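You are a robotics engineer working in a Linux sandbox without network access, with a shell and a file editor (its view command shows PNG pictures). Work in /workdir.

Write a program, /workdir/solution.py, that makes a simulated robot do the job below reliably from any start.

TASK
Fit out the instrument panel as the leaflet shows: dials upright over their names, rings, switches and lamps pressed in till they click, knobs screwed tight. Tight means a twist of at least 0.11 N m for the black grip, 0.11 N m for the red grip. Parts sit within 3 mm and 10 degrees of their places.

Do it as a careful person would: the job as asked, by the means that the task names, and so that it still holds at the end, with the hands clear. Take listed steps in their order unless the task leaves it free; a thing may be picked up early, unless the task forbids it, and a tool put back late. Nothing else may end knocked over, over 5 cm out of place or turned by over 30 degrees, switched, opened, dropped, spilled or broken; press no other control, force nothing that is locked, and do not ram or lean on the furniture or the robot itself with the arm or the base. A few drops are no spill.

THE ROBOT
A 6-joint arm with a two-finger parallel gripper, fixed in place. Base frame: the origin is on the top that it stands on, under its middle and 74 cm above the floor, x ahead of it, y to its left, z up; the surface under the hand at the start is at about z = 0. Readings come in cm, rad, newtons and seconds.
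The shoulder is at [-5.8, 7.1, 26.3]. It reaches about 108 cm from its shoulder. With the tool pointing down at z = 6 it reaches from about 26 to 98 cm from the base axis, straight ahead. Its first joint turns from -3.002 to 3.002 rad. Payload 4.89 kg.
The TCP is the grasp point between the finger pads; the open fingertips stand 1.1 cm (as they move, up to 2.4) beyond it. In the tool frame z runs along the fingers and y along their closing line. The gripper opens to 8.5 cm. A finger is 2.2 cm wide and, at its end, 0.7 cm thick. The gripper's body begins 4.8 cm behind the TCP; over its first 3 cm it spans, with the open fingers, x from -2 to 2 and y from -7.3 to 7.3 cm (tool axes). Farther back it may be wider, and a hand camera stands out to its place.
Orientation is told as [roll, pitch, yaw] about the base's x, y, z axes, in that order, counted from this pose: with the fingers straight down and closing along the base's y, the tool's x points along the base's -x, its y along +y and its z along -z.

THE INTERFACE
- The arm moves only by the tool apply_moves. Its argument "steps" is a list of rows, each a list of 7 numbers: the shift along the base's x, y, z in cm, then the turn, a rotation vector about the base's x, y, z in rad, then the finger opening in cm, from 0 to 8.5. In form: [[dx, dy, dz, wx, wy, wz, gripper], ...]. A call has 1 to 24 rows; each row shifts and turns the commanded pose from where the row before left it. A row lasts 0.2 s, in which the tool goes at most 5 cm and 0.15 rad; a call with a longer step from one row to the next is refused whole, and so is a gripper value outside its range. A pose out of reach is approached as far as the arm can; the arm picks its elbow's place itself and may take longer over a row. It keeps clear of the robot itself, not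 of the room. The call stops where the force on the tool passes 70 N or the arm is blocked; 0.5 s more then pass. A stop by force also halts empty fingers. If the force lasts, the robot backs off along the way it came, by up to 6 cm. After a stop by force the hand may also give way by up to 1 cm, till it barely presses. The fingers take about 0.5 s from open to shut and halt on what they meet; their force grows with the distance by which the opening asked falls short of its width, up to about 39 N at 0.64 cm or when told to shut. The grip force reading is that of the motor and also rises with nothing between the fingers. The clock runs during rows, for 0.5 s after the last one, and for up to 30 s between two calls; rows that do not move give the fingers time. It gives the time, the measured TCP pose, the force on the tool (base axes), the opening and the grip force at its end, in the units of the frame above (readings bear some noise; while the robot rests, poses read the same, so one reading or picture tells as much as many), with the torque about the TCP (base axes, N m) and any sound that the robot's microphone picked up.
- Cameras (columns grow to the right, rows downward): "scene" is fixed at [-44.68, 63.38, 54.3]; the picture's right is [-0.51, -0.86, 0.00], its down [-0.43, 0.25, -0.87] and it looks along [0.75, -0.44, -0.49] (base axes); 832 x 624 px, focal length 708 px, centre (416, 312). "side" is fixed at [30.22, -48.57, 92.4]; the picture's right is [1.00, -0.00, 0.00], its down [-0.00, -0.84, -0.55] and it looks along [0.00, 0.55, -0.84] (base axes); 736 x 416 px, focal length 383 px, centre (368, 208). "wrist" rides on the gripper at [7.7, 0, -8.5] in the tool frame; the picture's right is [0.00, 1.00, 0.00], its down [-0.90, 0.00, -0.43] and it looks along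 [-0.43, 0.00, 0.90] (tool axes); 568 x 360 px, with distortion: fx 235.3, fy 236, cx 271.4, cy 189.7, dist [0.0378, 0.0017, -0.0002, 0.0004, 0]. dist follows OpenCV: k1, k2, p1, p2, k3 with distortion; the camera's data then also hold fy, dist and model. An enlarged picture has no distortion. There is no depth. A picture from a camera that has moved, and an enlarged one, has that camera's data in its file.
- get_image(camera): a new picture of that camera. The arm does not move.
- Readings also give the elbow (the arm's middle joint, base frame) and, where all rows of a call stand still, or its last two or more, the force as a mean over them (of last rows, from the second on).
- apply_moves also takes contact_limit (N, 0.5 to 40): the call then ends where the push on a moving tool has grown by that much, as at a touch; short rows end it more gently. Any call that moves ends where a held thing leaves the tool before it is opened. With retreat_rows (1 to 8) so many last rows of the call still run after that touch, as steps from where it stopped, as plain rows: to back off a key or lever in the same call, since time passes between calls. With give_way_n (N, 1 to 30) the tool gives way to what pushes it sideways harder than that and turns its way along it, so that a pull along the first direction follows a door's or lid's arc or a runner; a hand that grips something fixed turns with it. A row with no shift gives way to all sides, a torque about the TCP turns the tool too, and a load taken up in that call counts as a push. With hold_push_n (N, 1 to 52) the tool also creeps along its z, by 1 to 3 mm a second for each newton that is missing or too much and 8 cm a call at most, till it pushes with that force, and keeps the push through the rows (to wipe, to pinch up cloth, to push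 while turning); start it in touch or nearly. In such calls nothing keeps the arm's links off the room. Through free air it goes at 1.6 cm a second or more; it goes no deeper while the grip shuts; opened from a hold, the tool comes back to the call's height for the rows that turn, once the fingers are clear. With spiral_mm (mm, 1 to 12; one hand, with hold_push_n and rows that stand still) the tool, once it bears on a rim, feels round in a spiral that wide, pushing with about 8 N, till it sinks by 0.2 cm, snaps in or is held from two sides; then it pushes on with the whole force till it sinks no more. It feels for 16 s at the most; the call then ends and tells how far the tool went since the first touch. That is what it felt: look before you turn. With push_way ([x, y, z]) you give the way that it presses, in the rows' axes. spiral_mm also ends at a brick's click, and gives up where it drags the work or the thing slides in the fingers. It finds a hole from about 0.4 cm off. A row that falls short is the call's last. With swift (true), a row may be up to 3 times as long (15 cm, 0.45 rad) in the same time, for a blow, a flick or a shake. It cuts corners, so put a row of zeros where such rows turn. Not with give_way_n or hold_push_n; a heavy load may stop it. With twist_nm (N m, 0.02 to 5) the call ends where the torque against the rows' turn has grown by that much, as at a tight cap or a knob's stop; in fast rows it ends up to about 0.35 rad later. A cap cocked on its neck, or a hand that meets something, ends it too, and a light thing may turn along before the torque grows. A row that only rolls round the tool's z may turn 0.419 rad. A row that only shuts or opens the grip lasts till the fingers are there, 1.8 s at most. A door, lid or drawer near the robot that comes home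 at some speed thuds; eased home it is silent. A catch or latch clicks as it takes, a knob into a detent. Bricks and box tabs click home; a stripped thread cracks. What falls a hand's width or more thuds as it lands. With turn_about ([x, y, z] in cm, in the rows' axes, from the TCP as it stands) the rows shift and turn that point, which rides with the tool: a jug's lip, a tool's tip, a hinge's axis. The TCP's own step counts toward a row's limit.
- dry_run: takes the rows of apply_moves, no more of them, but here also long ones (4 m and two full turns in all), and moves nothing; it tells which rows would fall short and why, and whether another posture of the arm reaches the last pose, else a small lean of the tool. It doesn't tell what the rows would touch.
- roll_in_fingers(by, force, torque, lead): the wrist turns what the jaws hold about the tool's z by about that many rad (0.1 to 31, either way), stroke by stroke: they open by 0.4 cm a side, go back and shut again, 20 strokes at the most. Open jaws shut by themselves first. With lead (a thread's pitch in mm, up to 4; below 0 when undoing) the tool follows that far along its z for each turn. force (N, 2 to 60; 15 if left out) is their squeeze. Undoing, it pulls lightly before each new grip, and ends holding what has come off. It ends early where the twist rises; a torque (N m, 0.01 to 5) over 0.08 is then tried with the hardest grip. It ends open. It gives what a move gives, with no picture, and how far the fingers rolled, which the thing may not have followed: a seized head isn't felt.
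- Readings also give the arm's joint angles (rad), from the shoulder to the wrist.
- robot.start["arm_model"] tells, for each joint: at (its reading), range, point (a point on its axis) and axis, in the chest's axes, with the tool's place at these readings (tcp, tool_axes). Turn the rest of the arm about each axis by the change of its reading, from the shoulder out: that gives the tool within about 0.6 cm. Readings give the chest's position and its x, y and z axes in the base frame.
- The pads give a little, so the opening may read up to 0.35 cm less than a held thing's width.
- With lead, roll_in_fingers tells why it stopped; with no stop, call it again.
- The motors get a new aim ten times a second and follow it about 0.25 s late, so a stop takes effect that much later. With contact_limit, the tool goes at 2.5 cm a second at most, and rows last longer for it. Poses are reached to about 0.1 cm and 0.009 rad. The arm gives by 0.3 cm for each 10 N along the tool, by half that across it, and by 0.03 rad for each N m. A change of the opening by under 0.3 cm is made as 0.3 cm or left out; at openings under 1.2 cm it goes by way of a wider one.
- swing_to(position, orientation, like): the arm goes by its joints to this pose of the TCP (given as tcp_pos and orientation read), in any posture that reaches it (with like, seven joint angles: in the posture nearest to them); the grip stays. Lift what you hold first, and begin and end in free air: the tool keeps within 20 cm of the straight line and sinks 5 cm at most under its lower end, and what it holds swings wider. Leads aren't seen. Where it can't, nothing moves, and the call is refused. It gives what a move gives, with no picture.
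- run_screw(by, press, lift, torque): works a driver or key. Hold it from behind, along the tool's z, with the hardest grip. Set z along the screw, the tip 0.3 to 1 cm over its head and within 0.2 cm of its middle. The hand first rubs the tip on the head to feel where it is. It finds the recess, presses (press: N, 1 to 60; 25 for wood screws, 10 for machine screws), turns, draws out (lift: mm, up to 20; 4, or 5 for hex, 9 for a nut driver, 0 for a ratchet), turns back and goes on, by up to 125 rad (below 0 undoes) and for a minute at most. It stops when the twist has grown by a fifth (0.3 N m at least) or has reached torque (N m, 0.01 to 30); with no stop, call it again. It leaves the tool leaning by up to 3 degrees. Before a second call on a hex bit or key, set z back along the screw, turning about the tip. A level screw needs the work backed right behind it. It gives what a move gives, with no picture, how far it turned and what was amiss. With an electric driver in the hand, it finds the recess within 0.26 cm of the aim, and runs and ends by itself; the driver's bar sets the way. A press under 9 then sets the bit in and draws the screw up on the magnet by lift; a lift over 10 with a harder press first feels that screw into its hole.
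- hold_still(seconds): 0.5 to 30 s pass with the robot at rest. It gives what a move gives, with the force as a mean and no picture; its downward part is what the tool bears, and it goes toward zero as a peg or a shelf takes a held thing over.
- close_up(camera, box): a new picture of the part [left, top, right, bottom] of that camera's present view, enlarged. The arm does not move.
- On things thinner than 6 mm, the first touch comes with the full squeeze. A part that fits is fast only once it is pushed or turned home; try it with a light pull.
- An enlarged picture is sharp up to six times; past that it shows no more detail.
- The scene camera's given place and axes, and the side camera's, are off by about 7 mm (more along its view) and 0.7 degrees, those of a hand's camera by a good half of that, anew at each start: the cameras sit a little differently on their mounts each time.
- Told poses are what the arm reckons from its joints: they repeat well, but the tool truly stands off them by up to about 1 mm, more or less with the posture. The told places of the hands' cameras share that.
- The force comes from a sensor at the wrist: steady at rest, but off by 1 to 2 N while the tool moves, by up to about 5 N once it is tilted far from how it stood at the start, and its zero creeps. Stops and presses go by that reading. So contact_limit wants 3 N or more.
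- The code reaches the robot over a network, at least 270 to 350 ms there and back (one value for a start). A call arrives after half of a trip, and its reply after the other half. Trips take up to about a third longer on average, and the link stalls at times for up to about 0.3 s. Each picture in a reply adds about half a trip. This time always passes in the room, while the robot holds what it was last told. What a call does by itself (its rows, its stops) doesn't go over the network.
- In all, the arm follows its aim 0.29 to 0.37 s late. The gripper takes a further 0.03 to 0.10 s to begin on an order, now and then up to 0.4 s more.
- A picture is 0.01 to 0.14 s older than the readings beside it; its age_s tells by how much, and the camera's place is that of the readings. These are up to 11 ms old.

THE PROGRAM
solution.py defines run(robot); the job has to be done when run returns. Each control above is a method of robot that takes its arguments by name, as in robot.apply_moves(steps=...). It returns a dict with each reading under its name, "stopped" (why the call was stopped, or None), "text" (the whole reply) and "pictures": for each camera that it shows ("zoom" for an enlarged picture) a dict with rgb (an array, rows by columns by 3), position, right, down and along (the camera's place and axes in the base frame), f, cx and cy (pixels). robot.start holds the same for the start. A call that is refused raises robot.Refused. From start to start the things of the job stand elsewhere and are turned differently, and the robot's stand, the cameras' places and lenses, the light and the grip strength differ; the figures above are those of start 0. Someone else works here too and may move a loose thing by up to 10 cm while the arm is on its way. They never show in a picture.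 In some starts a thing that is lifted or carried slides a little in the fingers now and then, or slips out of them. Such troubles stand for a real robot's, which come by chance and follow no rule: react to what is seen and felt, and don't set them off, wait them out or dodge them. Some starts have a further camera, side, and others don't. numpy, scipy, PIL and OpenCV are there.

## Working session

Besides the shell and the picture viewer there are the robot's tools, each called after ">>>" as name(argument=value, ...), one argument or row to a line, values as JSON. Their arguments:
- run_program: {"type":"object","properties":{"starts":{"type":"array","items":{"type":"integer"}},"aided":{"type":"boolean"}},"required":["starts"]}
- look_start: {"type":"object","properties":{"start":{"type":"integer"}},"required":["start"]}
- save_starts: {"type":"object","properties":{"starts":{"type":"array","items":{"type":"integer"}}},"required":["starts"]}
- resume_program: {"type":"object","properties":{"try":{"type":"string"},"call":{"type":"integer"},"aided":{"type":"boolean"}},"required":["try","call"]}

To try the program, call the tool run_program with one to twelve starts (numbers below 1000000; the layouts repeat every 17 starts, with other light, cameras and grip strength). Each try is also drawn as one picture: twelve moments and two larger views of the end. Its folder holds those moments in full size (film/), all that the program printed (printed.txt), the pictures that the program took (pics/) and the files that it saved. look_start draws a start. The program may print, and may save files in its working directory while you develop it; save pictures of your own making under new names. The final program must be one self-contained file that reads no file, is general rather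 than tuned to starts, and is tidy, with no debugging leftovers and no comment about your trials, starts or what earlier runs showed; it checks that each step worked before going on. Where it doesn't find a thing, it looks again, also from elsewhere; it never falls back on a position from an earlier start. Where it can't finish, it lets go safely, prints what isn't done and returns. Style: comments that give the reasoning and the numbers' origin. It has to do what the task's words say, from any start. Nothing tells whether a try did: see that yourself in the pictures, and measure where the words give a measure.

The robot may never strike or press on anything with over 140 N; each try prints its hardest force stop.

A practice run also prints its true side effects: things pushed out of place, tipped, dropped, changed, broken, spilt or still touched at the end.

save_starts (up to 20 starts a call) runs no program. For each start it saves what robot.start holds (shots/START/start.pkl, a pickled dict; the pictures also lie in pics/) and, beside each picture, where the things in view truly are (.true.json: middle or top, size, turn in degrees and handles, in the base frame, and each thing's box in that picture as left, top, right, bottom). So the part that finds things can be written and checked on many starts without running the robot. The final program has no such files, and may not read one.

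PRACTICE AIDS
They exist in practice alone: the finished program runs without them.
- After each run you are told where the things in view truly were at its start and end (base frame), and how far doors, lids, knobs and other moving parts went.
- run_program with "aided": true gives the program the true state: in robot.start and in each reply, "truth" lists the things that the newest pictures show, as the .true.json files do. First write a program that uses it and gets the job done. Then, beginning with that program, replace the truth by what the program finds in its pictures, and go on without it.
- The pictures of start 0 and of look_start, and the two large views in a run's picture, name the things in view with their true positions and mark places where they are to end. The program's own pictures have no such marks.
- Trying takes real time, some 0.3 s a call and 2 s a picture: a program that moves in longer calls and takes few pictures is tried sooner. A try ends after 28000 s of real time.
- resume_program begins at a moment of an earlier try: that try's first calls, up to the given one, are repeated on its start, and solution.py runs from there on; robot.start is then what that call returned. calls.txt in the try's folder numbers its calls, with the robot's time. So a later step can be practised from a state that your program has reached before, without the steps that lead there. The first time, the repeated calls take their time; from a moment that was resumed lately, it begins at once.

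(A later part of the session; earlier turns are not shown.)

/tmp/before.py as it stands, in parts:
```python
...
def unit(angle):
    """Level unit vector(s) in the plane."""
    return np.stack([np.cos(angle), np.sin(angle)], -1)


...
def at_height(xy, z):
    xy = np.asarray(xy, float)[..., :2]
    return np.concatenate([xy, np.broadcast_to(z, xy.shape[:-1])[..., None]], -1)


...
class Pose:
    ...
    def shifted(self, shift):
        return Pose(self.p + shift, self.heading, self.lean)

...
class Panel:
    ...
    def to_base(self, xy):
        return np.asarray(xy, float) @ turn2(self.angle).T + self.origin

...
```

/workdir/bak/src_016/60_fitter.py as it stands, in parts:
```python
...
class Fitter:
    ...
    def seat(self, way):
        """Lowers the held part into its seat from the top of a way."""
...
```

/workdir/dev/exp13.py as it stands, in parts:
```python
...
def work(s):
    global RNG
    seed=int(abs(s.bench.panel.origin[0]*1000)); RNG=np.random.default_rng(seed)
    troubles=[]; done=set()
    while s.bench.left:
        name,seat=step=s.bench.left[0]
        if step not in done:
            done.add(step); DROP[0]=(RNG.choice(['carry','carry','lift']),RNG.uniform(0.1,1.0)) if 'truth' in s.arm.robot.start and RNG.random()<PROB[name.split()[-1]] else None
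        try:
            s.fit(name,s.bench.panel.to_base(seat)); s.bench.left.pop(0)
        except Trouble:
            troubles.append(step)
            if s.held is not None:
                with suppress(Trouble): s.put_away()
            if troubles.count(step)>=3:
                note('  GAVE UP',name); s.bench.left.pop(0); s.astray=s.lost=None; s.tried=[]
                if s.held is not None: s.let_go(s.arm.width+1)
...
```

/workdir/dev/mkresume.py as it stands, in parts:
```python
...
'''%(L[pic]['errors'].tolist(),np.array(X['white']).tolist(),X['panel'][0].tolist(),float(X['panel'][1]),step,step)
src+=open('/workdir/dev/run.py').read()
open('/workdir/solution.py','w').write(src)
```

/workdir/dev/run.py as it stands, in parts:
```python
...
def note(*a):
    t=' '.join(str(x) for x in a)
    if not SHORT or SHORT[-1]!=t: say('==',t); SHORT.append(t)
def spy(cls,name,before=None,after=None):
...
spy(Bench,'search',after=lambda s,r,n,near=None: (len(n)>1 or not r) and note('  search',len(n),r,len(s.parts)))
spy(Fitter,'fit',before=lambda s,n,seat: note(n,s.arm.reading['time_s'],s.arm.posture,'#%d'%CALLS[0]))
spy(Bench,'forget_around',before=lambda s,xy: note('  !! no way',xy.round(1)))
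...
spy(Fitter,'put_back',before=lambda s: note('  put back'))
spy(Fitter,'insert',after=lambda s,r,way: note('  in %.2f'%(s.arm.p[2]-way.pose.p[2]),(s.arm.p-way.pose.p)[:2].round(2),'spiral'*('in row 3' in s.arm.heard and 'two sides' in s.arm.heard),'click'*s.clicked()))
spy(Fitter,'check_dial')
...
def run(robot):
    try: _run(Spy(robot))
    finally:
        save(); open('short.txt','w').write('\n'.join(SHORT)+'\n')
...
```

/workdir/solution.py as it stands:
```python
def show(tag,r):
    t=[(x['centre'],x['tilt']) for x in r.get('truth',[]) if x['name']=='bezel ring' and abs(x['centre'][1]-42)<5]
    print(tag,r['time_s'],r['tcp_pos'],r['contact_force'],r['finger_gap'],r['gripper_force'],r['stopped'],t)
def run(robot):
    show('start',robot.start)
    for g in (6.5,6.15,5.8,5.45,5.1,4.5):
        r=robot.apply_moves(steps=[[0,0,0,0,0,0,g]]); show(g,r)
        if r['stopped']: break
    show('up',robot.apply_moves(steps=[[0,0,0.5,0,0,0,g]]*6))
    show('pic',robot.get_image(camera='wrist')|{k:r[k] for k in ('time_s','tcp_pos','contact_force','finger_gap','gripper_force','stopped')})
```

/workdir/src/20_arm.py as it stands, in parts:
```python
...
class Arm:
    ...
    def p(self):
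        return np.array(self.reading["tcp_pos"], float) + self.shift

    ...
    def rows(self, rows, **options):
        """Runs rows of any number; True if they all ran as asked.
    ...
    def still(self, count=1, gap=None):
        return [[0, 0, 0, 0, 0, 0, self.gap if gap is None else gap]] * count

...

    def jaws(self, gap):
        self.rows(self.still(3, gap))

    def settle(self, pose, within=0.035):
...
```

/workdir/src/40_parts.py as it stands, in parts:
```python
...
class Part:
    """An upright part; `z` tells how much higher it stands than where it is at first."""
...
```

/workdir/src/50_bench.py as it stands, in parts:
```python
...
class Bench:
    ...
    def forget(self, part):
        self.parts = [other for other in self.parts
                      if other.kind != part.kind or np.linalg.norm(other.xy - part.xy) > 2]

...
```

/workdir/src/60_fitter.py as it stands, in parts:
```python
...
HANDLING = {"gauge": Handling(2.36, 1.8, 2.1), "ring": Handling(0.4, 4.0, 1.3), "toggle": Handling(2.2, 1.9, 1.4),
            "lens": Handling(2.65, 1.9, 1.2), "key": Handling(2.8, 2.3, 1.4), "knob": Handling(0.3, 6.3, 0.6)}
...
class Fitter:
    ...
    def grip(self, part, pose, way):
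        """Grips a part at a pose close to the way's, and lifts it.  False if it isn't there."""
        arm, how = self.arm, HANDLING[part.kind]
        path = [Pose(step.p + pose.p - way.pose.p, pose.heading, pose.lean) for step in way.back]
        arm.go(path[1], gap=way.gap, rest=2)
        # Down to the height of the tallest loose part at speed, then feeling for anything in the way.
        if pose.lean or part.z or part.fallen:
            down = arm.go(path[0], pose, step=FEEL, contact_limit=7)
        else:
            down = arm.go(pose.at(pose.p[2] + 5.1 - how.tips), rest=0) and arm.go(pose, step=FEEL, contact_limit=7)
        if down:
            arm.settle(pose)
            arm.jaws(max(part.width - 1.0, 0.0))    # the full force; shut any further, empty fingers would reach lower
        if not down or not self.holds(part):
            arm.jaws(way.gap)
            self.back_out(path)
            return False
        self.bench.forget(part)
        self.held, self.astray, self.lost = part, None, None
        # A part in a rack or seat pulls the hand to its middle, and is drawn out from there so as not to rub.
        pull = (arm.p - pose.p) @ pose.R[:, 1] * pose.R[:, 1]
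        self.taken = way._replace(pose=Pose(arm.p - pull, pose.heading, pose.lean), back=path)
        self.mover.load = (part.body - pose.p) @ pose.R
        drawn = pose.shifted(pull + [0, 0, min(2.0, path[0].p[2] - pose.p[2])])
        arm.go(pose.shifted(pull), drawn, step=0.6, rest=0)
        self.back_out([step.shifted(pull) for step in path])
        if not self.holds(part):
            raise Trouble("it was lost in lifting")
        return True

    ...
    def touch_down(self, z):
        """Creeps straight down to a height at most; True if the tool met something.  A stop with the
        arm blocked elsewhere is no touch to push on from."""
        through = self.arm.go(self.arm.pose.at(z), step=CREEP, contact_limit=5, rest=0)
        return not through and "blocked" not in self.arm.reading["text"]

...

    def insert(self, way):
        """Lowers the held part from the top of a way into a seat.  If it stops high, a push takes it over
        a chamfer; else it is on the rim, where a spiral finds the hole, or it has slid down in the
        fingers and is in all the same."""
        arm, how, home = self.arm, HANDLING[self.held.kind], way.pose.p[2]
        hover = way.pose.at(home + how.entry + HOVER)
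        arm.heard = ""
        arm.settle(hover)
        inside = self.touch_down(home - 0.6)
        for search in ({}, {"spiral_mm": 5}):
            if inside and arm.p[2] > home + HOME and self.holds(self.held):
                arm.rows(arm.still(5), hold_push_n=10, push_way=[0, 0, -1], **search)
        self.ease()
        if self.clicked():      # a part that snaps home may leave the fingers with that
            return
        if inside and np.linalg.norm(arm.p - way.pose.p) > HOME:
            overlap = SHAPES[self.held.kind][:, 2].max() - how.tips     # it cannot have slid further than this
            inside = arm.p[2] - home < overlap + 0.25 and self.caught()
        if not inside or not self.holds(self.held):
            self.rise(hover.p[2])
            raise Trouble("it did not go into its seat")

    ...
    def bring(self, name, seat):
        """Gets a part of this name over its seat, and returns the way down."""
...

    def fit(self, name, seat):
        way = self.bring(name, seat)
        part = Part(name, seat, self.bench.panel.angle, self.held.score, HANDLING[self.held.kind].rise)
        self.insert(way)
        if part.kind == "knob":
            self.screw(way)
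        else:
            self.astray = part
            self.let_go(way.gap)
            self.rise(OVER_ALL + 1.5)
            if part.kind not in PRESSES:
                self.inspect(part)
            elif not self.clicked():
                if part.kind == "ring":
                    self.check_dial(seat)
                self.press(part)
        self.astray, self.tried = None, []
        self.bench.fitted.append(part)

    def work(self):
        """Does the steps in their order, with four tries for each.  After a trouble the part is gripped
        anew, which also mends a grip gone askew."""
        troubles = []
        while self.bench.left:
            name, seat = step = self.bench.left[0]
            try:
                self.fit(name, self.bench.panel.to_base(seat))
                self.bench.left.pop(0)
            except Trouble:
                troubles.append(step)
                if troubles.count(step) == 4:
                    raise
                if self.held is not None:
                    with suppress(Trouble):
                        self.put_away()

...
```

```bash
cd /workdir && python3 - <<'E'
def sub(p,a,b):
    s=open(p).read(); assert s.count(a)==1,(p,a,s.count(a)); open(p,'w').write(s.replace(a,b))
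sub('src/20_arm.py','''    def jaws(self, gap):
        self.rows(self.still(3, gap))
''','''    def jaws(self, gap, gently=False):
        """Gently, they shut in steps just over the gripper's least of 0.3 cm, and so meet a thing slowly."""
        steps = np.arange(gap + 0.35, self.gap - 0.3, 0.35)[::-1] if gently else []
        self.rows([row for step in steps for row in self.still(1, step)] + self.still(3, gap))
''')
f='src/60_fitter.py'
sub(f,'''            arm.jaws(max(part.width - 1.0, 0.0))    # the full force; shut any further, empty fingers would reach lower
''','''            # The full force; shut any further, empty fingers would reach lower.  A part that leans on
            # something cannot give way to a fast finger.
            arm.jaws(max(part.width - 1.0, 0.0), gently=part.fallen or part.z > 0)
''')
sub(f,'''    def insert(self, way):
        """Lowers the held part from the top of a way into a seat.  If it stops high, a push takes it over
        a chamfer; else it is on the rim, where a spiral finds the hole, or it has slid down in the
        fingers and is in all the same."""
''','''    def insert(self, way, push=True):
        """Lowers the held part from the top of a way into a seat.  If it stops high, a push takes it over
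        a chamfer; else it is on the rim, where a spiral finds the hole, or it has slid down in the
        fingers and is in all the same.  Without `push` it has to go right in, to the 0.25 cm at most
        that an unclicked part stands high."""
''')
sub(f,'''        inside = self.touch_down(home - 0.6)
''','''        inside = self.touch_down(home - 0.6) and (push or arm.p[2] < home + 0.3)
''')
sub(f,'''    def fit(self, name, seat):
        way = self.bring(name, seat)
        part = Part(name, seat, self.bench.panel.angle, self.held.score, HANDLING[self.held.kind].rise)
        self.insert(way)
''','''    def fit(self, name, seat, again):
        """A ring that meets its dial has most likely slid in the fingers, and a push would tip it.  So it
        is only pushed once a new grip has been tried."""
        way = self.bring(name, seat)
        part = Part(name, seat, self.bench.panel.angle, self.held.score, HANDLING[self.held.kind].rise)
        self.insert(way, push=again or part.kind != "ring")
''')
sub(f,'''self.fit(name, self.bench.panel.to_base(seat))''','''self.fit(name, self.bench.panel.to_base(seat), again=step in troubles)''')
sub('dev/run.py',"before=lambda s,n,seat: note(n,","before=lambda s,n,seat,again: note(n,")
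sub('dev/run.py',"spy(Fitter,'insert',after=lambda s,r,way: ","spy(Fitter,'insert',after=lambda s,r,way,push=True: ")
sub('dev/exp13.py',"s.fit(name,s.bench.panel.to_base(seat));","s.fit(name,s.bench.panel.to_base(seat),again=step in troubles);")
E
cat > dev/exp15.py <<'E'

# practice only: a ring is gripped off its middle along the tool's x, as if it had slid in the fingers
SLID=set(); RNG=np.random.default_rng(0)
_grip=Fitter.grip
def grip(s,part,pose,way):
    global RNG
    step=s.bench.left[0]
    if not SLID: RNG=np.random.default_rng(int(abs(s.bench.panel.origin[0]*1000)))
    if part.kind=='ring' and not part.z and not part.fallen and step not in SLID:
        SLID.add(step); d=RNG.choice([-1,1])*RNG.uniform(0.15,0.7); note('  SLID %.2f'%d)
        pose=pose.shifted(at_height(d*unit(pose.heading),0.0))
    return _grip(s,part,pose,way)
Fitter.grip=grip
_w=Fitter.work
def work2(s):
    _f=s.fit
    def fit(name,seat,again):
        if name=='toggle': s.bench.left[1:]=[]; return
        _f(name,seat,again)
    s.fit=fit; _w(s)
Fitter.work=work2
E
cat src/*.py dev/devlog.py dev/run.py dev/exp15.py > solution.py && python3 -c "import solution" && awk 'length>120' src/*.py; sed -n 1,60p dev/fake.py | head -5
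```

```text
# kinematic stand-in to exercise the planners offline
from prod import *
from lay import truth, frame
class Fake:
    class Refused(Exception): pass
```

>>> run_program(
  starts=[11000,11003,11006,11009,11011,11014],
  aided=true,
)

```text
start 11000: the program ran to its end; ended at 711 s after 388 calls; force stops 0; side effects: none; picture: runs/049_start11000/film.png
truly, at the start (base frame, cm): fuel gauge middle [39.7, 31.5, 1.7], turned -77.0 degrees; speed gauge middle [18.2, 21.8, 1.7], turned -89.0 degrees; horizon gauge middle [34.3, 42.6, 1.7], turned -80.0 degrees; altitude gauge middle [16.7, 51.8, 1.7], turned -14.0 degrees; engine gauge middle [12.7, 38.9, 1.7], turned -82.0 degrees; starter key middle [43.5, -22.0, 2.6], turned -90.0 degrees; bezel ring middle [19.2, -3.7, 0.8], turned -75.0 degrees; bezel ring middle [22.0, -18.1, 0.8], turned -111.0 degrees; bezel ring middle [13.8, -28.8, 0.8], turned -97.0 degrees; bezel ring middle [35.2, -14.0, 0.8], turned -81.0 degrees; bezel ring middle [26.8, -27.9, 0.8], turned -81.0 degrees; toggle middle [43.5, 46.5, 2.6], turned -90.0 degrees; toggle middle [43.5, 42.0, 2.6], turned -90.0 degrees; toggle middle [43.5, 37.5, 2.6], turned -90.0 degrees; red lens middle [43.5, -26.5, 2.4], turned -90.0 degrees; green lens middle [43.5, -17.5, 2.4], turned -90.0 degrees
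truly, at the end (base frame, cm): fuel gauge middle [33.7, 23.8, 3.5], turned -89.0 degrees; speed gauge middle [39.5, 17.8, 3.5], turned -90.0 degrees; horizon gauge middle [40.7, 10.0, 3.5], turned -90.0 degrees; altitude gauge middle [39.5, 2.2, 3.5], turned -90.0 degrees; engine gauge middle [33.7, -3.7, 3.5], turned -90.0 degrees; starter key middle [43.5, -22.0, 2.6], turned -90.0 degrees; bezel ring middle [33.7, -3.7, 4.8], turned -60.0 degrees; bezel ring middle [39.5, 2.2, 4.8], turned 9.0 degrees; bezel ring middle [39.5, 17.8, 4.8], turned -97.0 degrees; bezel ring middle [33.7, 23.7, 4.8], turned 9.0 degrees; bezel ring middle [40.7, 10.0, 4.8], turned 54.0 degrees; toggle middle [43.5, 46.5, 2.6], turned -90.0 degrees; toggle middle [43.5, 42.0, 2.6], turned -90.0 degrees; toggle middle [43.5, 37.5, 2.6], turned -90.0 degrees; red lens middle [43.5, -26.5, 2.4], turned -90.0 degrees; green lens middle [43.5, -17.5, 2.4], turned -90.0 degrees
The panel is fitted out.

start 11003: the program ran to its end; ended at 613 s after 348 calls; force stops 0; side effects: none; picture: runs/049_start11003/film.png
truly, at the start (base frame, cm): fuel gauge middle [40.7, 28.3, 1.7], turned -62.0 degrees; speed gauge middle [32.0, 35.2, 1.7], turned -160.0 degrees; horizon gauge middle [33.6, 46.3, 1.7], turned -88.0 degrees; altitude gauge middle [25.4, 53.2, 1.7], turned -13.0 degrees; engine gauge middle [15.7, 42.0, 1.7], turned -115.0 degrees; starter key middle [43.5, -22.0, 2.6], turned -90.0 degrees; bezel ring middle [22.3, -12.5, 0.8], turned -72.0 degrees; bezel ring middle [17.7, -22.5, 0.8], turned -86.0 degrees; bezel ring middle [19.3, -34.6, 0.8], turned -91.0 degrees; bezel ring middle [35.6, -14.6, 0.8], turned -106.0 degrees; bezel ring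 middle [27.1, -21.5, 0.8], turned -68.0 degrees; toggle middle [43.5, 46.5, 2.6], turned -90.0 degrees; toggle middle [43.5, 42.0, 2.6], turned -90.0 degrees; toggle middle [43.5, 37.5, 2.6], turned -90.0 degrees; red lens middle [43.5, -26.5, 2.4], turned -90.0 degrees; green lens middle [43.5, -17.5, 2.4], turned -90.0 degrees
truly, at the end (base frame, cm): fuel gauge middle [33.7, 23.6, 3.5], turned -90.0 degrees; speed gauge middle [39.5, 17.8, 3.5], turned -90.0 degrees; horizon gauge middle [40.7, 10.1, 3.5], turned -90.0 degrees; altitude gauge middle [39.5, 2.2, 3.5], turned -90.0 degrees; engine gauge middle [33.7, -3.7, 3.5], turned -90.0 degrees; starter key middle [43.5, -22.0, 2.6], turned -90.0 degrees; bezel ring middle [39.5, 17.8, 4.8], turned 18.0 degrees; bezel ring middle [33.7, -3.7, 4.8], turned -86.0 degrees; bezel ring middle [39.5, 2.2, 4.8], turned -16.0 degrees; bezel ring middle [33.7, 23.7, 4.8], turned -91.0 degrees; bezel ring middle [40.7, 10.0, 4.8], turned 22.0 degrees; toggle middle [43.5, 46.5, 2.6], turned -90.0 degrees; toggle middle [43.5, 42.0, 2.6], turned -90.0 degrees; toggle middle [43.5, 37.5, 2.6], turned -90.0 degrees; red lens middle [43.5, -26.5, 2.4], turned -90.0 degrees; green lens middle [43.5, -17.5, 2.4], turned -90.0 degrees
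The panel is fitted out.

start 11006: the program ran to its end; ended at 610 s after 354 calls; force stops 0; side effects: none; picture: runs/049_start11006/film.png
truly, at the start (base frame, cm): fuel gauge middle [25.4, 35.5, 1.7], turned -33.0 degrees; speed gauge middle [10.5, 31.1, 1.7], turned -50.0 degrees; horizon gauge middle [7.5, 40.2, 1.7], turned -56.0 degrees; altitude gauge middle [-10.0, 34.3, 1.7], turned -2.0 degrees; engine gauge middle [0.9, 32.8, 1.7], turned -48.0 degrees; starter key middle [60.5, 1.1, 2.6], turned -45.0 degrees; bezel ring middle [34.1, -6.7, 0.8], turned -53.0 degrees; bezel ring middle [42.4, -11.2, 0.8], turned -27.0 degrees; bezel ring middle [50.2, -24.9, 0.8], turned -28.0 degrees; bezel ring middle [47.1, 1.1, 0.8], turned -44.0 degrees; bezel ring middle [58.9, -6.5, 0.8], turned -59.0 degrees; toggle middle [12.0, 49.5, 2.6], turned -45.0 degrees; toggle middle [15.2, 46.3, 2.6], turned -45.0 degrees; toggle middle [18.4, 43.1, 2.6], turned -45.0 degrees; red lens middle [63.6, -2.1, 2.4], turned -45.0 degrees; green lens middle [57.3, 4.2, 2.4], turned -45.0 degrees
truly, at the end (base frame, cm): fuel gauge middle [21.2, 26.5, 3.5], turned -44.0 degrees; speed gauge middle [29.4, 26.4, 3.5], turned -45.0 degrees; horizon gauge middle [35.9, 21.7, 3.5], turned -45.0 degrees; altitude gauge middle [40.5, 15.4, 3.5], turned -45.0 degrees; engine gauge middle [40.6, 7.0, 3.5], turned -44.0 degrees; starter key middle [60.5, 1.1, 2.6], turned -45.0 degrees; bezel ring middle [40.6, 7.1, 4.8], turned 7.0 degrees; bezel ring middle [35.9, 21.7, 4.8], turned 63.0 degrees; bezel ring middle [40.5, 15.3, 4.8], turned 62.0 degrees; bezel ring middle [21.2, 26.4, 4.8], turned 46.0 degrees; bezel ring middle [29.5,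 26.4, 4.8], turned -30.0 degrees; toggle middle [12.0, 49.5, 2.6], turned -45.0 degrees; toggle middle [15.2, 46.3, 2.6], turned -45.0 degrees; toggle middle [18.4, 43.1, 2.6], turned -45.0 degrees; red lens middle [63.6, -2.1, 2.4], turned -45.0 degrees; green lens middle [57.3, 4.2, 2.4], turned -45.0 degrees
The panel is fitted out.

start 11009: the program ran to its end; ended at 619 s after 338 calls; force stops 0; side effects: none; picture: runs/049_start11009/film.png
truly, at the start (base frame, cm): fuel gauge middle [34.6, 73.5, 1.7], turned -68.0 degrees; speed gauge middle [26.7, 75.4, 1.7], turned -93.0 degrees; horizon gauge middle [33.2, 83.2, 1.7], turned -96.0 degrees; altitude gauge middle [26.3, 91.8, 1.7], turned -61.0 degrees; engine gauge middle [15.1, 80.9, 1.7], turned -136.0 degrees; starter key middle [43.5, 18.0, 2.6], turned -90.0 degrees; bezel ring middle [17.9, 25.6, 0.8], turned -111.0 degrees; bezel ring middle [19.8, 15.7, 0.8], turned -109.0 degrees; bezel ring middle [34.4, 5.8, 0.8], turned -91.0 degrees; bezel ring middle [31.8, 24.0, 0.8], turned -63.0 degrees; bezel ring middle [35.6, 14.6, 0.8], turned -86.0 degrees; toggle middle [43.5, 86.5, 2.6], turned -90.0 degrees; toggle middle [43.5, 82.0, 2.6], turned -90.0 degrees; toggle middle [43.5, 77.5, 2.6], turned -90.0 degrees; red lens middle [43.5, 13.5, 2.4], turned -90.0 degrees; green lens middle [43.5, 22.5, 2.4], turned -90.0 degrees
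truly, at the end (base frame, cm): fuel gauge middle [33.7, 63.7, 3.5], turned -89.0 degrees; speed gauge middle [39.5, 57.9, 3.5], turned -90.0 degrees; horizon gauge middle [40.7, 50.0, 3.5], turned -90.0 degrees; altitude gauge middle [39.5, 42.2, 3.5], turned -90.0 degrees; engine gauge middle [33.7, 36.3, 3.5], turned -90.0 degrees; starter key middle [43.5, 18.0, 2.6], turned -90.0 degrees; bezel ring middle [40.7, 50.0, 4.8], turned -65.0 degrees; bezel ring middle [33.7, 36.3, 4.8], turned -94.0 degrees; bezel ring middle [39.5, 42.2, 4.8], turned -92.0 degrees; bezel ring middle [33.7, 63.7, 4.8], turned 26.0 degrees; bezel ring middle [39.5, 57.8, 4.8], turned -86.0 degrees; toggle middle [43.5, 86.5, 2.6], turned -90.0 degrees; toggle middle [43.5, 82.0, 2.6], turned -90.0 degrees; toggle middle [43.5, 77.5, 2.6], turned -90.0 degrees; red lens middle [43.5, 13.5, 2.4], turned -90.0 degrees; green lens middle [43.5, 22.5, 2.4], turned -90.0 degrees
The panel is fitted out.

start 11011: the program ran to its end; ended at 639 s after 354 calls; force stops 0; side effects: none; picture: runs/049_start11011/film.png
truly, at the start (base frame, cm): fuel gauge middle [18.5, 35.4, 1.7], turned -34.0 degrees; speed gauge middle [8.4, 19.0, 1.7], turned -65.0 degrees; horizon gauge middle [10.8, 29.7, 1.7], turned -53.0 degrees; altitude gauge middle [-12.7, 32.2, 1.7], turned 3.0 degrees; engine gauge middle [6.6, 44.2, 1.7], turned -36.0 degrees; starter key middle [60.5, 1.1, 2.6], turned -45.0 degrees; bezel ring middle [38.9, -13.4, 0.8], turned -43.0 degrees; bezel ring middle [48.6, -11.7, 0.8], turned -48.0 degrees; bezel ring middle [63.5, -16.7, 0.8], turned -48.0 degrees; bezel ring middle [48.6, 5.8, 0.8], turned -54.0 degrees; bezel ring middle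 [54.0, -3.5, 0.8], turned -12.0 degrees; toggle middle [12.0, 49.5, 2.6], turned -45.0 degrees; toggle middle [15.2, 46.3, 2.6], turned -45.0 degrees; toggle middle [18.4, 43.1, 2.6], turned -45.0 degrees; red lens middle [63.6, -2.1, 2.4], turned -45.0 degrees; green lens middle [57.3, 4.2, 2.4], turned -45.0 degrees
truly, at the end (base frame, cm): fuel gauge middle [21.2, 26.5, 3.5], turned -45.0 degrees; speed gauge middle [29.5, 26.4, 3.5], turned -45.0 degrees; horizon gauge middle [35.9, 21.7, 3.5], turned -45.0 degrees; altitude gauge middle [40.5, 15.3, 3.5], turned -45.0 degrees; engine gauge middle [40.6, 7.0, 3.5], turned -49.0 degrees; starter key middle [60.5, 1.1, 2.6], turned -45.0 degrees; bezel ring middle [40.6, 7.1, 4.8], turned -29.0 degrees; bezel ring middle [21.2, 26.4, 4.8], turned 71.0 degrees; bezel ring middle [35.9, 21.7, 4.8], turned 26.0 degrees; bezel ring middle [40.5, 15.3, 4.8], turned -66.0 degrees; bezel ring middle [29.5, 26.4, 4.8], turned 79.0 degrees; toggle middle [12.0, 49.5, 2.6], turned -45.0 degrees; toggle middle [15.2, 46.3, 2.6], turned -45.0 degrees; toggle middle [18.4, 43.1, 2.6], turned -45.0 degrees; red lens middle [63.6, -2.1, 2.4], turned -45.0 degrees; green lens middle [57.3, 4.2, 2.4], turned -45.0 degrees
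The panel is fitted out.

start 11014: the program ran to its end; ended at 603 s after 347 calls; force stops 0; side effects: none; picture: runs/049_start11014/film.png
truly, at the start (base frame, cm): fuel gauge middle [23.7, 36.5, 1.7], turned -29.0 degrees; speed gauge middle [0.2, 20.2, 1.7], turned -108.0 degrees; horizon gauge middle [11.7, 33.3, 1.7], turned -13.0 degrees; altitude gauge middle [-6.1, 27.7, 1.7], turned -2.0 degrees; engine gauge middle [-0.2, 38.7, 1.7], turned -35.0 degrees; starter key middle [60.5, 1.1, 2.6], turned -45.0 degrees; bezel ring middle [33.8, -12.9, 0.8], turned -50.0 degrees; bezel ring middle [45.3, -16.1, 0.8], turned -53.0 degrees; bezel ring middle [56.3, -18.1, 0.8], turned -64.0 degrees; bezel ring middle [47.6, -1.1, 0.8], turned -52.0 degrees; bezel ring middle [53.6, -8.5, 0.8], turned -37.0 degrees; toggle middle [12.0, 49.5, 2.6], turned -45.0 degrees; toggle middle [15.2, 46.3, 2.6], turned -45.0 degrees; toggle middle [18.4, 43.1, 2.6], turned -45.0 degrees; red lens middle [63.6, -2.1, 2.4], turned -45.0 degrees; green lens middle [57.3, 4.2, 2.4], turned -45.0 degrees
truly, at the end (base frame, cm): fuel gauge middle [21.2, 26.5, 3.5], turned -44.0 degrees; speed gauge middle [29.5, 26.4, 3.5], turned -45.0 degrees; horizon gauge middle [35.8, 21.8, 3.5], turned -45.0 degrees; altitude gauge middle [40.5, 15.4, 3.5], turned -45.0 degrees; engine gauge middle [40.6, 7.1, 3.5], turned -46.0 degrees; starter key middle [60.5, 1.1, 2.6], turned -45.0 degrees; bezel ring middle [40.6, 7.1, 4.8], turned 24.0 degrees; bezel ring middle [40.5, 15.3, 4.8], turned 22.0 degrees; bezel ring middle [35.9, 21.7, 4.8], turned -35.0 degrees; bezel ring middle [21.2, 26.4, 4.8], turned -35.0 degrees; bezel ring middle [29.5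, 26.4, 4.8], turned 53.0 degrees; toggle middle [12.0, 49.5, 2.6], turned -45.0 degrees; toggle middle [15.2, 46.3, 2.6], turned -45.0 degrees; toggle middle [18.4, 43.1, 2.6], turned -45.0 degrees; red lens middle [63.6, -2.1, 2.4], turned -45.0 degrees; green lens middle [57.3, 4.2, 2.4], turned -45.0 degrees
The panel is fitted out.
```

```bash
cd /workdir && for f in runs/049*/short.txt; do echo $f; awk '/SLID/{printf "\n"} /^[a-z]/{k=$1} k=="bezel" && /SLID|shove|spiral|caught|!! insert|!! check|!! press|grip False|  in |fallen/{printf " |%s",$0}' $f | sed 's/  */ /g' | cut -c1-220; echo; done; grep -A14 "SLID" runs/049_start11000/trace.txt | grep -c . 
```

```text
runs/049_start11000/short.txt

 | SLID 0.51 | in 0.14 [ 0.01 -0. ] 
 | SLID -0.31 | in 0.13 [ 0.02 -0.01] 
 | SLID 0.29 | in 0.11 [-0. -0.02] 
 | SLID 0.22 | in 0.14 [ 0. -0.01] 
 | SLID -0.68 | in 0.15 [-0.03 0.02] 

runs/049_start11003/short.txt

 | SLID 0.55 | in 0.11 [ 0.06 -0.06] 
 | SLID -0.27 | in 0.15 [-0.02 -0.02] 
 | SLID -0.44 | in 0.14 [0.02 0.02] 
 | SLID -0.59 | in 0.11 [-0.05 -0.02] 
 | SLID -0.33 | in 0.13 [-0. 0.02] 

runs/049_start11006/short.txt

 | SLID -0.32 | in 0.13 [-0.02 -0.02] 
 | SLID 0.35 | in 0.15 [0. 0.] 
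 | SLID -0.22 | in 0.13 [0.03 0. ] 
 | SLID 0.18 | in 0.13 [-0. 0.01] 
 | SLID -0.28 | in 0.13 [-0.02 0.01] 

runs/049_start11009/short.txt

 | SLID -0.52 | in 0.11 [ 0. -0.] 
 | SLID 0.41 | in 0.11 [0.02 0.02] 
 | SLID 0.47 | in 0.11 [-0.01 0.03] 
 | SLID 0.26 | in 0.11 [0.01 0. ] 
 | SLID -0.15 | in 0.15 [0.03 0. ] 

runs/049_start11011/short.txt

 | SLID -0.60 | in 0.10 [ 0.01 -0.01] 
 | SLID -0.68 | in 0.15 [ 0.01 -0.02] 
 | SLID -0.56 | in 0.12 [0.02 0.01] 
 | SLID -0.58 | in -0.02 [ 0.08 -0.07] 
 | SLID 0.67 | in 0.12 [ 0.03 -0.02] 

runs/049_start11014/short.txt

 | SLID -0.22 | in -0.17 [ 0.02 -0.04] 
 | SLID -0.68 | in 0.13 [-0.01 0.01] 
 | SLID 0.38 | in 0.14 [0.03 0. ] 
 | SLID -0.36 | in 0.15 [-0.03 0.01] 
 | SLID -0.32 | in 0.15 [-0.03 0. ] 

79
```

```bash
cd /workdir && python3 - <<'E'
p='dev/exp15.py'; s=open(p).read()
s=s.replace("        pose=pose.shifted(at_height(d*unit(pose.heading),0.0))\n","        pose=pose.shifted(at_height(d*unit(pose.heading),0.0)); part=Part(part.name,part.xy+d*unit(pose.heading),part.angle,part.score)\n")
open(p,'w').write(s)
E
cat src/*.py dev/devlog.py dev/run.py dev/exp15.py > solution.py && python3 -c "import solution"
```

```text
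(no output)
```

>>> run_program(
  starts=[11000,11003,11006,11009,11011,11014],
  aided=true,
)

```text
start 11000: the program ran to its end; ended at 854 s after 457 calls; force stops 0; side effects: none; picture: runs/050_start11000/film.png
truly, at the start (base frame, cm): fuel gauge middle [39.7, 31.5, 1.7], turned -77.0 degrees; speed gauge middle [18.2, 21.8, 1.7], turned -89.0 degrees; horizon gauge middle [34.3, 42.6, 1.7], turned -80.0 degrees; altitude gauge middle [16.7, 51.8, 1.7], turned -14.0 degrees; engine gauge middle [12.7, 38.9, 1.7], turned -82.0 degrees; starter key middle [43.5, -22.0, 2.6], turned -90.0 degrees; bezel ring middle [19.2, -3.7, 0.8], turned -75.0 degrees; bezel ring middle [22.0, -18.1, 0.8], turned -111.0 degrees; bezel ring middle [13.8, -28.8, 0.8], turned -97.0 degrees; bezel ring middle [35.2, -14.0, 0.8], turned -81.0 degrees; bezel ring middle [26.8, -27.9, 0.8], turned -81.0 degrees; toggle middle [43.5, 46.5, 2.6], turned -90.0 degrees; toggle middle [43.5, 42.0, 2.6], turned -90.0 degrees; toggle middle [43.5, 37.5, 2.6], turned -90.0 degrees; red lens middle [43.5, -26.5, 2.4], turned -90.0 degrees; green lens middle [43.5, -17.5, 2.4], turned -90.0 degrees
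truly, at the end (base frame, cm): fuel gauge middle [33.7, 23.8, 3.5], turned -90.0 degrees; speed gauge middle [39.5, 17.8, 3.5], turned -90.0 degrees; horizon gauge middle [40.8, 10.0, 3.5], turned -89.0 degrees; altitude gauge middle [39.5, 2.2, 3.5], turned -89.0 degrees; engine gauge middle [33.8, -3.7, 3.5], turned -89.0 degrees; starter key middle [43.5, -22.0, 2.6], turned -90.0 degrees; bezel ring middle [33.7, -3.7, 4.8], turned -23.0 degrees; bezel ring middle [39.5, 2.2, 4.8], turned -34.0 degrees; bezel ring middle [40.7, 10.0, 4.8], turned 83.0 degrees; bezel ring middle [33.7, 23.7, 4.8], turned -23.0 degrees; bezel ring middle [39.5, 17.8, 4.8], turned 130.0 degrees; toggle middle [43.5, 46.5, 2.6], turned -90.0 degrees; toggle middle [43.5, 42.0, 2.6], turned -90.0 degrees; toggle middle [43.5, 37.5, 2.6], turned -90.0 degrees; red lens middle [43.5, -26.5, 2.4], turned -90.0 degrees; green lens middle [43.5, -17.5, 2.4], turned -90.0 degrees
The panel is fitted out.

start 11003: the program ran to its end; ended at 880 s after 486 calls; force stops 0; side effects: none; picture: runs/050_start11003/film.png
truly, at the start (base frame, cm): fuel gauge middle [40.7, 28.3, 1.7], turned -62.0 degrees; speed gauge middle [32.0, 35.2, 1.7], turned -160.0 degrees; horizon gauge middle [33.6, 46.3, 1.7], turned -88.0 degrees; altitude gauge middle [25.4, 53.2, 1.7], turned -13.0 degrees; engine gauge middle [15.7, 42.0, 1.7], turned -115.0 degrees; starter key middle [43.5, -22.0, 2.6], turned -90.0 degrees; bezel ring middle [22.3, -12.5, 0.8], turned -72.0 degrees; bezel ring middle [17.7, -22.5, 0.8], turned -86.0 degrees; bezel ring middle [19.3, -34.6, 0.8], turned -91.0 degrees; bezel ring middle [35.6, -14.6, 0.8], turned -106.0 degrees; bezel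 ring middle [27.1, -21.5, 0.8], turned -68.0 degrees; toggle middle [43.5, 46.5, 2.6], turned -90.0 degrees; toggle middle [43.5, 42.0, 2.6], turned -90.0 degrees; toggle middle [43.5, 37.5, 2.6], turned -90.0 degrees; red lens middle [43.5, -26.5, 2.4], turned -90.0 degrees; green lens middle [43.5, -17.5, 2.4], turned -90.0 degrees
truly, at the end (base frame, cm): fuel gauge middle [33.7, 23.8, 3.5], turned -90.0 degrees; speed gauge middle [39.5, 17.8, 3.5], turned -90.0 degrees; horizon gauge middle [40.7, 10.0, 3.5], turned -90.0 degrees; altitude gauge middle [39.5, 2.2, 3.5], turned -90.0 degrees; engine gauge middle [33.7, -3.7, 3.5], turned -90.0 degrees; starter key middle [43.5, -22.0, 2.6], turned -90.0 degrees; bezel ring middle [40.7, 10.0, 4.8], turned 18.0 degrees; bezel ring middle [33.7, -3.7, 4.8], turned -85.0 degrees; bezel ring middle [39.5, 2.2, 4.8], turned 14.0 degrees; bezel ring middle [33.7, 23.7, 4.8], turned -106.0 degrees; bezel ring middle [39.5, 17.8, 4.8], turned 22.0 degrees; toggle middle [43.5, 46.5, 2.6], turned -90.0 degrees; toggle middle [43.5, 42.0, 2.6], turned -90.0 degrees; toggle middle [43.5, 37.5, 2.6], turned -90.0 degrees; red lens middle [43.5, -26.5, 2.4], turned -90.0 degrees; green lens middle [43.5, -17.5, 2.4], turned -90.0 degrees
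The panel is fitted out.

start 11006: the program ran to its end; ended at 893 s after 497 calls; force stops 0; side effects: none; picture: runs/050_start11006/film.png
truly, at the start (base frame, cm): fuel gauge middle [25.4, 35.5, 1.7], turned -33.0 degrees; speed gauge middle [10.5, 31.1, 1.7], turned -50.0 degrees; horizon gauge middle [7.5, 40.2, 1.7], turned -56.0 degrees; altitude gauge middle [-10.0, 34.3, 1.7], turned -2.0 degrees; engine gauge middle [0.9, 32.8, 1.7], turned -48.0 degrees; starter key middle [60.5, 1.1, 2.6], turned -45.0 degrees; bezel ring middle [34.1, -6.7, 0.8], turned -53.0 degrees; bezel ring middle [42.4, -11.2, 0.8], turned -27.0 degrees; bezel ring middle [50.2, -24.9, 0.8], turned -28.0 degrees; bezel ring middle [47.1, 1.1, 0.8], turned -44.0 degrees; bezel ring middle [58.9, -6.5, 0.8], turned -59.0 degrees; toggle middle [12.0, 49.5, 2.6], turned -45.0 degrees; toggle middle [15.2, 46.3, 2.6], turned -45.0 degrees; toggle middle [18.4, 43.1, 2.6], turned -45.0 degrees; red lens middle [63.6, -2.1, 2.4], turned -45.0 degrees; green lens middle [57.3, 4.2, 2.4], turned -45.0 degrees
truly, at the end (base frame, cm): fuel gauge middle [21.3, 26.5, 3.5], turned -44.0 degrees; speed gauge middle [29.5, 26.4, 3.5], turned -45.0 degrees; horizon gauge middle [35.8, 21.7, 3.5], turned -45.0 degrees; altitude gauge middle [40.5, 15.4, 3.5], turned -44.0 degrees; engine gauge middle [40.5, 7.0, 3.5], turned -42.0 degrees; starter key middle [60.5, 1.1, 2.6], turned -45.0 degrees; bezel ring middle [40.6, 7.1, 4.8], turned -23.0 degrees; bezel ring middle [35.9, 21.7, 4.8], turned 93.0 degrees; bezel ring middle [40.5, 15.3, 4.8], turned 17.0 degrees; bezel ring middle [21.2, 26.4, 4.8], turned -59.0 degrees; bezel ring middle [29.5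, 26.4, 4.8], turned 1.0 degrees; toggle middle [12.0, 49.5, 2.6], turned -45.0 degrees; toggle middle [15.2, 46.3, 2.6], turned -45.0 degrees; toggle middle [18.4, 43.1, 2.6], turned -45.0 degrees; red lens middle [63.6, -2.1, 2.4], turned -45.0 degrees; green lens middle [57.3, 4.2, 2.4], turned -45.0 degrees
The panel is fitted out.

start 11009: the program ran to its end; ended at 867 s after 467 calls; force stops 0; side effects: none; picture: runs/050_start11009/film.png
truly, at the start (base frame, cm): fuel gauge middle [34.6, 73.5, 1.7], turned -68.0 degrees; speed gauge middle [26.7, 75.4, 1.7], turned -93.0 degrees; horizon gauge middle [33.2, 83.2, 1.7], turned -96.0 degrees; altitude gauge middle [26.3, 91.8, 1.7], turned -61.0 degrees; engine gauge middle [15.1, 80.9, 1.7], turned -136.0 degrees; starter key middle [43.5, 18.0, 2.6], turned -90.0 degrees; bezel ring middle [17.9, 25.6, 0.8], turned -111.0 degrees; bezel ring middle [19.8, 15.7, 0.8], turned -109.0 degrees; bezel ring middle [34.4, 5.8, 0.8], turned -91.0 degrees; bezel ring middle [31.8, 24.0, 0.8], turned -63.0 degrees; bezel ring middle [35.6, 14.6, 0.8], turned -86.0 degrees; toggle middle [43.5, 86.5, 2.6], turned -90.0 degrees; toggle middle [43.5, 82.0, 2.6], turned -90.0 degrees; toggle middle [43.5, 77.5, 2.6], turned -90.0 degrees; red lens middle [43.5, 13.5, 2.4], turned -90.0 degrees; green lens middle [43.5, 22.5, 2.4], turned -90.0 degrees
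truly, at the end (base frame, cm): fuel gauge middle [33.7, 63.8, 3.5], turned -89.0 degrees; speed gauge middle [39.5, 57.8, 3.5], turned -90.0 degrees; horizon gauge middle [40.7, 50.0, 3.5], turned -90.0 degrees; altitude gauge middle [39.5, 42.2, 3.5], turned -90.0 degrees; engine gauge middle [33.7, 36.3, 3.5], turned -90.0 degrees; starter key middle [43.5, 18.0, 2.6], turned -90.0 degrees; bezel ring middle [39.5, 42.2, 4.8], turned -111.0 degrees; bezel ring middle [33.7, 36.3, 4.8], turned -49.0 degrees; bezel ring middle [40.7, 50.0, 4.8], turned -47.0 degrees; bezel ring middle [33.7, 63.7, 4.8], turned 11.0 degrees; bezel ring middle [39.5, 57.8, 4.8], turned -55.0 degrees; toggle middle [43.5, 86.5, 2.6], turned -90.0 degrees; toggle middle [43.5, 82.0, 2.6], turned -90.0 degrees; toggle middle [43.5, 77.5, 2.6], turned -90.0 degrees; red lens middle [43.5, 13.5, 2.4], turned -90.0 degrees; green lens middle [43.5, 22.5, 2.4], turned -90.0 degrees
The panel is fitted out.

start 11011: the program ran to its end; ended at 967 s after 539 calls; force stops 0; side effects: none; picture: runs/050_start11011/film.png
truly, at the start (base frame, cm): fuel gauge middle [18.5, 35.4, 1.7], turned -34.0 degrees; speed gauge middle [8.4, 19.0, 1.7], turned -65.0 degrees; horizon gauge middle [10.8, 29.7, 1.7], turned -53.0 degrees; altitude gauge middle [-12.7, 32.2, 1.7], turned 3.0 degrees; engine gauge middle [6.6, 44.2, 1.7], turned -36.0 degrees; starter key middle [60.5, 1.1, 2.6], turned -45.0 degrees; bezel ring middle [38.9, -13.4, 0.8], turned -43.0 degrees; bezel ring middle [48.6, -11.7, 0.8], turned -48.0 degrees; bezel ring middle [63.5, -16.7, 0.8], turned -48.0 degrees; bezel ring middle [48.6, 5.8, 0.8], turned -54.0 degrees; bezel ring middle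 [54.0, -3.5, 0.8], turned -12.0 degrees; toggle middle [12.0, 49.5, 2.6], turned -45.0 degrees; toggle middle [15.2, 46.3, 2.6], turned -45.0 degrees; toggle middle [18.4, 43.1, 2.6], turned -45.0 degrees; red lens middle [63.6, -2.1, 2.4], turned -45.0 degrees; green lens middle [57.3, 4.2, 2.4], turned -45.0 degrees
truly, at the end (base frame, cm): fuel gauge middle [21.2, 26.5, 3.5], turned -45.0 degrees; speed gauge middle [29.5, 26.4, 3.5], turned -45.0 degrees; horizon gauge middle [35.9, 21.7, 3.5], turned -45.0 degrees; altitude gauge middle [40.5, 15.4, 3.5], turned -45.0 degrees; engine gauge middle [40.6, 7.1, 3.5], turned -45.0 degrees; starter key middle [60.5, 1.1, 2.6], turned -45.0 degrees; bezel ring middle [40.6, 7.1, 4.8], turned 17.0 degrees; bezel ring middle [21.2, 26.4, 4.8], turned -64.0 degrees; bezel ring middle [35.9, 21.7, 4.8], turned 57.0 degrees; bezel ring middle [29.5, 26.4, 4.8], turned -38.0 degrees; bezel ring middle [40.5, 15.3, 4.8], turned 62.0 degrees; toggle middle [12.0, 49.5, 2.6], turned -45.0 degrees; toggle middle [15.2, 46.3, 2.6], turned -45.0 degrees; toggle middle [18.4, 43.1, 2.6], turned -45.0 degrees; red lens middle [63.6, -2.1, 2.4], turned -45.0 degrees; green lens middle [57.3, 4.2, 2.4], turned -45.0 degrees
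The panel is fitted out.

start 11014: the program ran to its end; ended at 911 s after 505 calls; force stops 0; side effects: none; picture: runs/050_start11014/film.png
truly, at the start (base frame, cm): fuel gauge middle [23.7, 36.5, 1.7], turned -29.0 degrees; speed gauge middle [0.2, 20.2, 1.7], turned -108.0 degrees; horizon gauge middle [11.7, 33.3, 1.7], turned -13.0 degrees; altitude gauge middle [-6.1, 27.7, 1.7], turned -2.0 degrees; engine gauge middle [-0.2, 38.7, 1.7], turned -35.0 degrees; starter key middle [60.5, 1.1, 2.6], turned -45.0 degrees; bezel ring middle [33.8, -12.9, 0.8], turned -50.0 degrees; bezel ring middle [45.3, -16.1, 0.8], turned -53.0 degrees; bezel ring middle [56.3, -18.1, 0.8], turned -64.0 degrees; bezel ring middle [47.6, -1.1, 0.8], turned -52.0 degrees; bezel ring middle [53.6, -8.5, 0.8], turned -37.0 degrees; toggle middle [12.0, 49.5, 2.6], turned -45.0 degrees; toggle middle [15.2, 46.3, 2.6], turned -45.0 degrees; toggle middle [18.4, 43.1, 2.6], turned -45.0 degrees; red lens middle [63.6, -2.1, 2.4], turned -45.0 degrees; green lens middle [57.3, 4.2, 2.4], turned -45.0 degrees
truly, at the end (base frame, cm): fuel gauge middle [21.2, 26.5, 3.5], turned -45.0 degrees; speed gauge middle [29.5, 26.5, 3.5], turned -45.0 degrees; horizon gauge middle [35.8, 21.8, 3.5], turned -45.0 degrees; altitude gauge middle [40.6, 15.4, 3.5], turned -48.0 degrees; engine gauge middle [40.6, 7.1, 3.5], turned -45.0 degrees; starter key middle [60.5, 1.1, 2.6], turned -45.0 degrees; bezel ring middle [40.5, 15.3, 4.8], turned 24.0 degrees; bezel ring middle [35.9, 21.7, 4.8], turned 114.0 degrees; bezel ring middle [40.6, 7.1, 4.8], turned -20.0 degrees; bezel ring middle [21.2, 26.4, 4.8], turned -36.0 degrees; bezel ring middle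 [29.5, 26.4, 4.8], turned 53.0 degrees; toggle middle [12.0, 49.5, 2.6], turned -45.0 degrees; toggle middle [15.2, 46.3, 2.6], turned -45.0 degrees; toggle middle [18.4, 43.1, 2.6], turned -45.0 degrees; red lens middle [63.6, -2.1, 2.4], turned -45.0 degrees; green lens middle [57.3, 4.2, 2.4], turned -45.0 degrees
The panel is fitted out.
```

```bash
cd /workdir && cat src/*.py > solution.py && for f in runs/050*/short.txt; do echo $f; awk '/SLID/{printf "\n"} /^[a-z]/{k=$1} k=="bezel" && /SLID|shove|spiral|caught|!! insert|!! check|!! press|grip False|  in |fallen|  check/{printf " |%s",$0}' $f | sed 's/  */ /g; s/it did not go into its seat//g; s/ gauge//g' | cut -c1-200; echo; done; for f in runs/050*/trace.txt; do awk '/SLID/{s=$3} /g\/touch_down/{l=$0} /!! insert/{print s, substr(l,1,200)}' $f; done | sed 's/.*\(^[-0-9.]*\) #[0-9]* apply g.touch_down t [0-9.]* /\1 /' | awk '{print $1,$5,$11,$12,$13}' | sort -n | tr '\n' ';'
```

```text
runs/050_start11000/short.txt

 | SLID -0.17 | in -0.02 [ 0.03 -0.1 ] | check fuel [-0.05 0.14] 0.1 0.89
 | SLID -0.58 | !! insert  | in 0.12 [0. 0.02] | check speed [-0.05 0. ] -0.5 0.95
 | SLID 0.61 | !! insert  | in 0.14 [ 0.03 -0.01] | check horizon [0. 0.] 0.5 0.96
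 | SLID 0.20 | !! insert  | in 0.15 [0.01 0. ] | check altitude [0.05 0. ] 0.3 0.67
 | SLID -0.50 | !! insert  | in 0.13 [0.01 0.03] | check engine [ 0.05 -0.05] 0.6 0.95

runs/050_start11003/short.txt

 | SLID -0.22 | !! insert  | in 0.12 [ 0.03 -0.02] | check fuel [0. 0.05] 0.2 0.97
 | SLID 0.69 | !! insert  | in 0.14 [-0.01 -0.02] | check speed [-0.05 0. ] 0.2 0.94
 | SLID 0.39 | !! insert  | in 0.16 [-0.02 -0.01] | check horizon [0. 0.05] 0.2 0.97
 | SLID -0.47 | !! insert  | in 0.14 [0. 0.] | check altitude [0.05 0.05] 0.1 0.67
 | SLID -0.47 | !! insert  | in 0.15 [ 0.03 -0.07] | check engine [0.05 0.05] 0.1 0.95

runs/050_start11006/short.txt

 | SLID -0.42 | !! insert  | in 0.00 [ 0.01 -0.01] click
 | SLID -0.48 | !! insert  | in 0.14 [-0.03 0.03] | check speed [0. 0.] 0.2 0.91
 | SLID -0.66 | !! insert  | in 0.12 [0.05 0.03] | check horizon [-0.05 0.05] 0.2 0.96
 | SLID 0.28 | !! insert  | in 0.16 [0.02 0.01] | check altitude [0.05 0.05] 0.8 0.65
 | SLID -0.68 | !! insert  | in 0.14 [-0. -0.03] | check engine [-0.05 -0.05] 2.6 0.97

runs/050_start11009/short.txt

 | SLID -0.56 | !! insert  | in 0.16 [0.02 0.03] | check fuel [0.05 0.05] 0.3 0.97
 | SLID 0.70 | !! insert  | in 0.14 [ 0.06 -0. ] | check speed [0.05 0.05] -0.0 0.95
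 | SLID -0.38 | !! insert  | in 0.14 [ 0.02 -0.02] | check horizon [0. 0.05] 0.1 0.97
 | SLID -0.46 | !! insert  | in 0.12 [-0.01 0.04] | check altitude [0.05 0. ] 0.2 0.72
 | SLID -0.20 | in 0.11 [ 0.02 -0.14] | check engine [0. 0.05] -0.2 0.94

runs/050_start11011/short.txt

 | SLID 0.62 | !! insert  | in 0.13 [0.04 0.01] | check fuel [0.05 0.09] -0.3 0.97
 | SLID -0.69 | !! insert  | in 0.09 [ 0.03 -0.03] | check speed [0.05 0.05] -0.2 0.95
 | SLID 0.65 | !! insert  | grip False lean 0.0 posture 1 gap 6.92 | in 0.14 [-0.02 -0.03] | check horizon [0. 0.] 0.3 0.97
 | SLID 0.37 | !! insert  | in 0.14 [ 0.07 -0.06] | check altitude [0.05 0. ] 0.5 0.65
 | SLID -0.53 | !! insert  | in 0.10 [0.03 0.02] | check engine [0.05 0.05] -0.2 0.97

runs/050_start11014/short.txt

 | SLID 0.30 | !! insert  | in 0.11 [ 0.01 -0.01] | check fuel [-0.05 0.09] -0.3 0.98
 | SLID 0.65 | !! insert  | in 0.14 [ 0.02 -0.01] | check speed [-0.05 0.05] -0.3 0.91
 | SLID 0.17 | !! insert  | in 0.12 [-0.01 -0.02] | check horizon [ 0. -0.05] 0.0 0.97
 | SLID 0.50 | !! insert  | in 0.15 [-0.05 -0.03] | check altitude [-0.05 -0.05] -3.2 0.58 | check altitude [0.05 0.05] -3.1 0.72
 | SLID 0.43 | !! insert  | in 0.13 [0.01 0.01] | check engine [0. 0.09] -0.1 0.97

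-0.69 7.51] [0.1, -0.4, 1.0];-0.68 7.5] [0.3, -0.9, 1.0];-0.66 7.49] [0.0, 0.0, -0.1];-0.58 7.55] [-0.2, -0.3, 1.2];-0.56 7.46] [-0.2, -0.2, 1.0];-0.53 7.51] [0.7, -0.3, 0.4];-0.50 7.76] [-0.5, -0.3, -0.3];-0.48 7.48] [0.3, 0.1, -0.3];-0.47 7.43] [1.5, -0.4, 0.8];-0.47 7.7] [1.6, -0.4, 0.7];-0.46 7.61] [0.3, -0.6, 0.7];-0.42 7.43] [0.7, -0.1, -0.1];-0.38 7.57] [-0.5, -0.9, 0.3];-0.22 7.42] [0.4, -0.1, 0.5];0.17 7.44] [0.0, 0.8, 0.4];0.20 7.45] [-0.3, 0.2, 1.0];0.28 7.45] [-0.5, 0.2, 0.5];0.30 7.41] [-0.1, 0.2, 1.4];0.37 7.42] [0.5, -0.7, 0.9];0.39 7.47] [1.1, -0.5, 0.6];0.43 7.46] [-0.3, 0.7, 1.6];0.50 7.44] [-0.1, 0.4, 1.7];0.61 7.47] [-0.2, -0.5, 1.1];0.62 7.5] [0.6, 0.0, 0.0];0.65 7.46] [0.2, 0.8, 1.6];0.65 7.52] [0.7, -0.5, 1.1];0.69 7.52] [0.6, 0.0, 0.4];0.70 7.41] [-0.3, -0.4, 0.0];
```

```bash
cd /workdir && cat > dev/exp16.py <<'E'

# practice only: every part but the rings is gripped off its middle along the tool's x, as if it had slid
SLID=set(); RNG=np.random.default_rng(0)
_grip=Fitter.grip
def grip(s,part,pose,way):
    global RNG
    step=s.bench.left[0]
    if not SLID: RNG=np.random.default_rng(int(abs(s.bench.panel.origin[0]*1000)))
    if part.kind!='ring' and not part.z and not part.fallen and step not in SLID:
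        SLID.add(step); d=RNG.choice([-1,1])*RNG.uniform(0.15,0.6 if part.kind=='gauge' else 0.45); note('  SLID %.2f'%d)
        s.bench.forget(part)
        pose=pose.shifted(at_height(d*unit(pose.heading),0.0)); part=Part(part.name,part.xy+d*unit(pose.heading),part.angle,part.score)
    return _grip(s,part,pose,way)
Fitter.grip=grip
E
cat src/*.py dev/devlog.py dev/run.py dev/exp16.py > solution.py && python3 -c "import solution"
```

```text
(no output)
```

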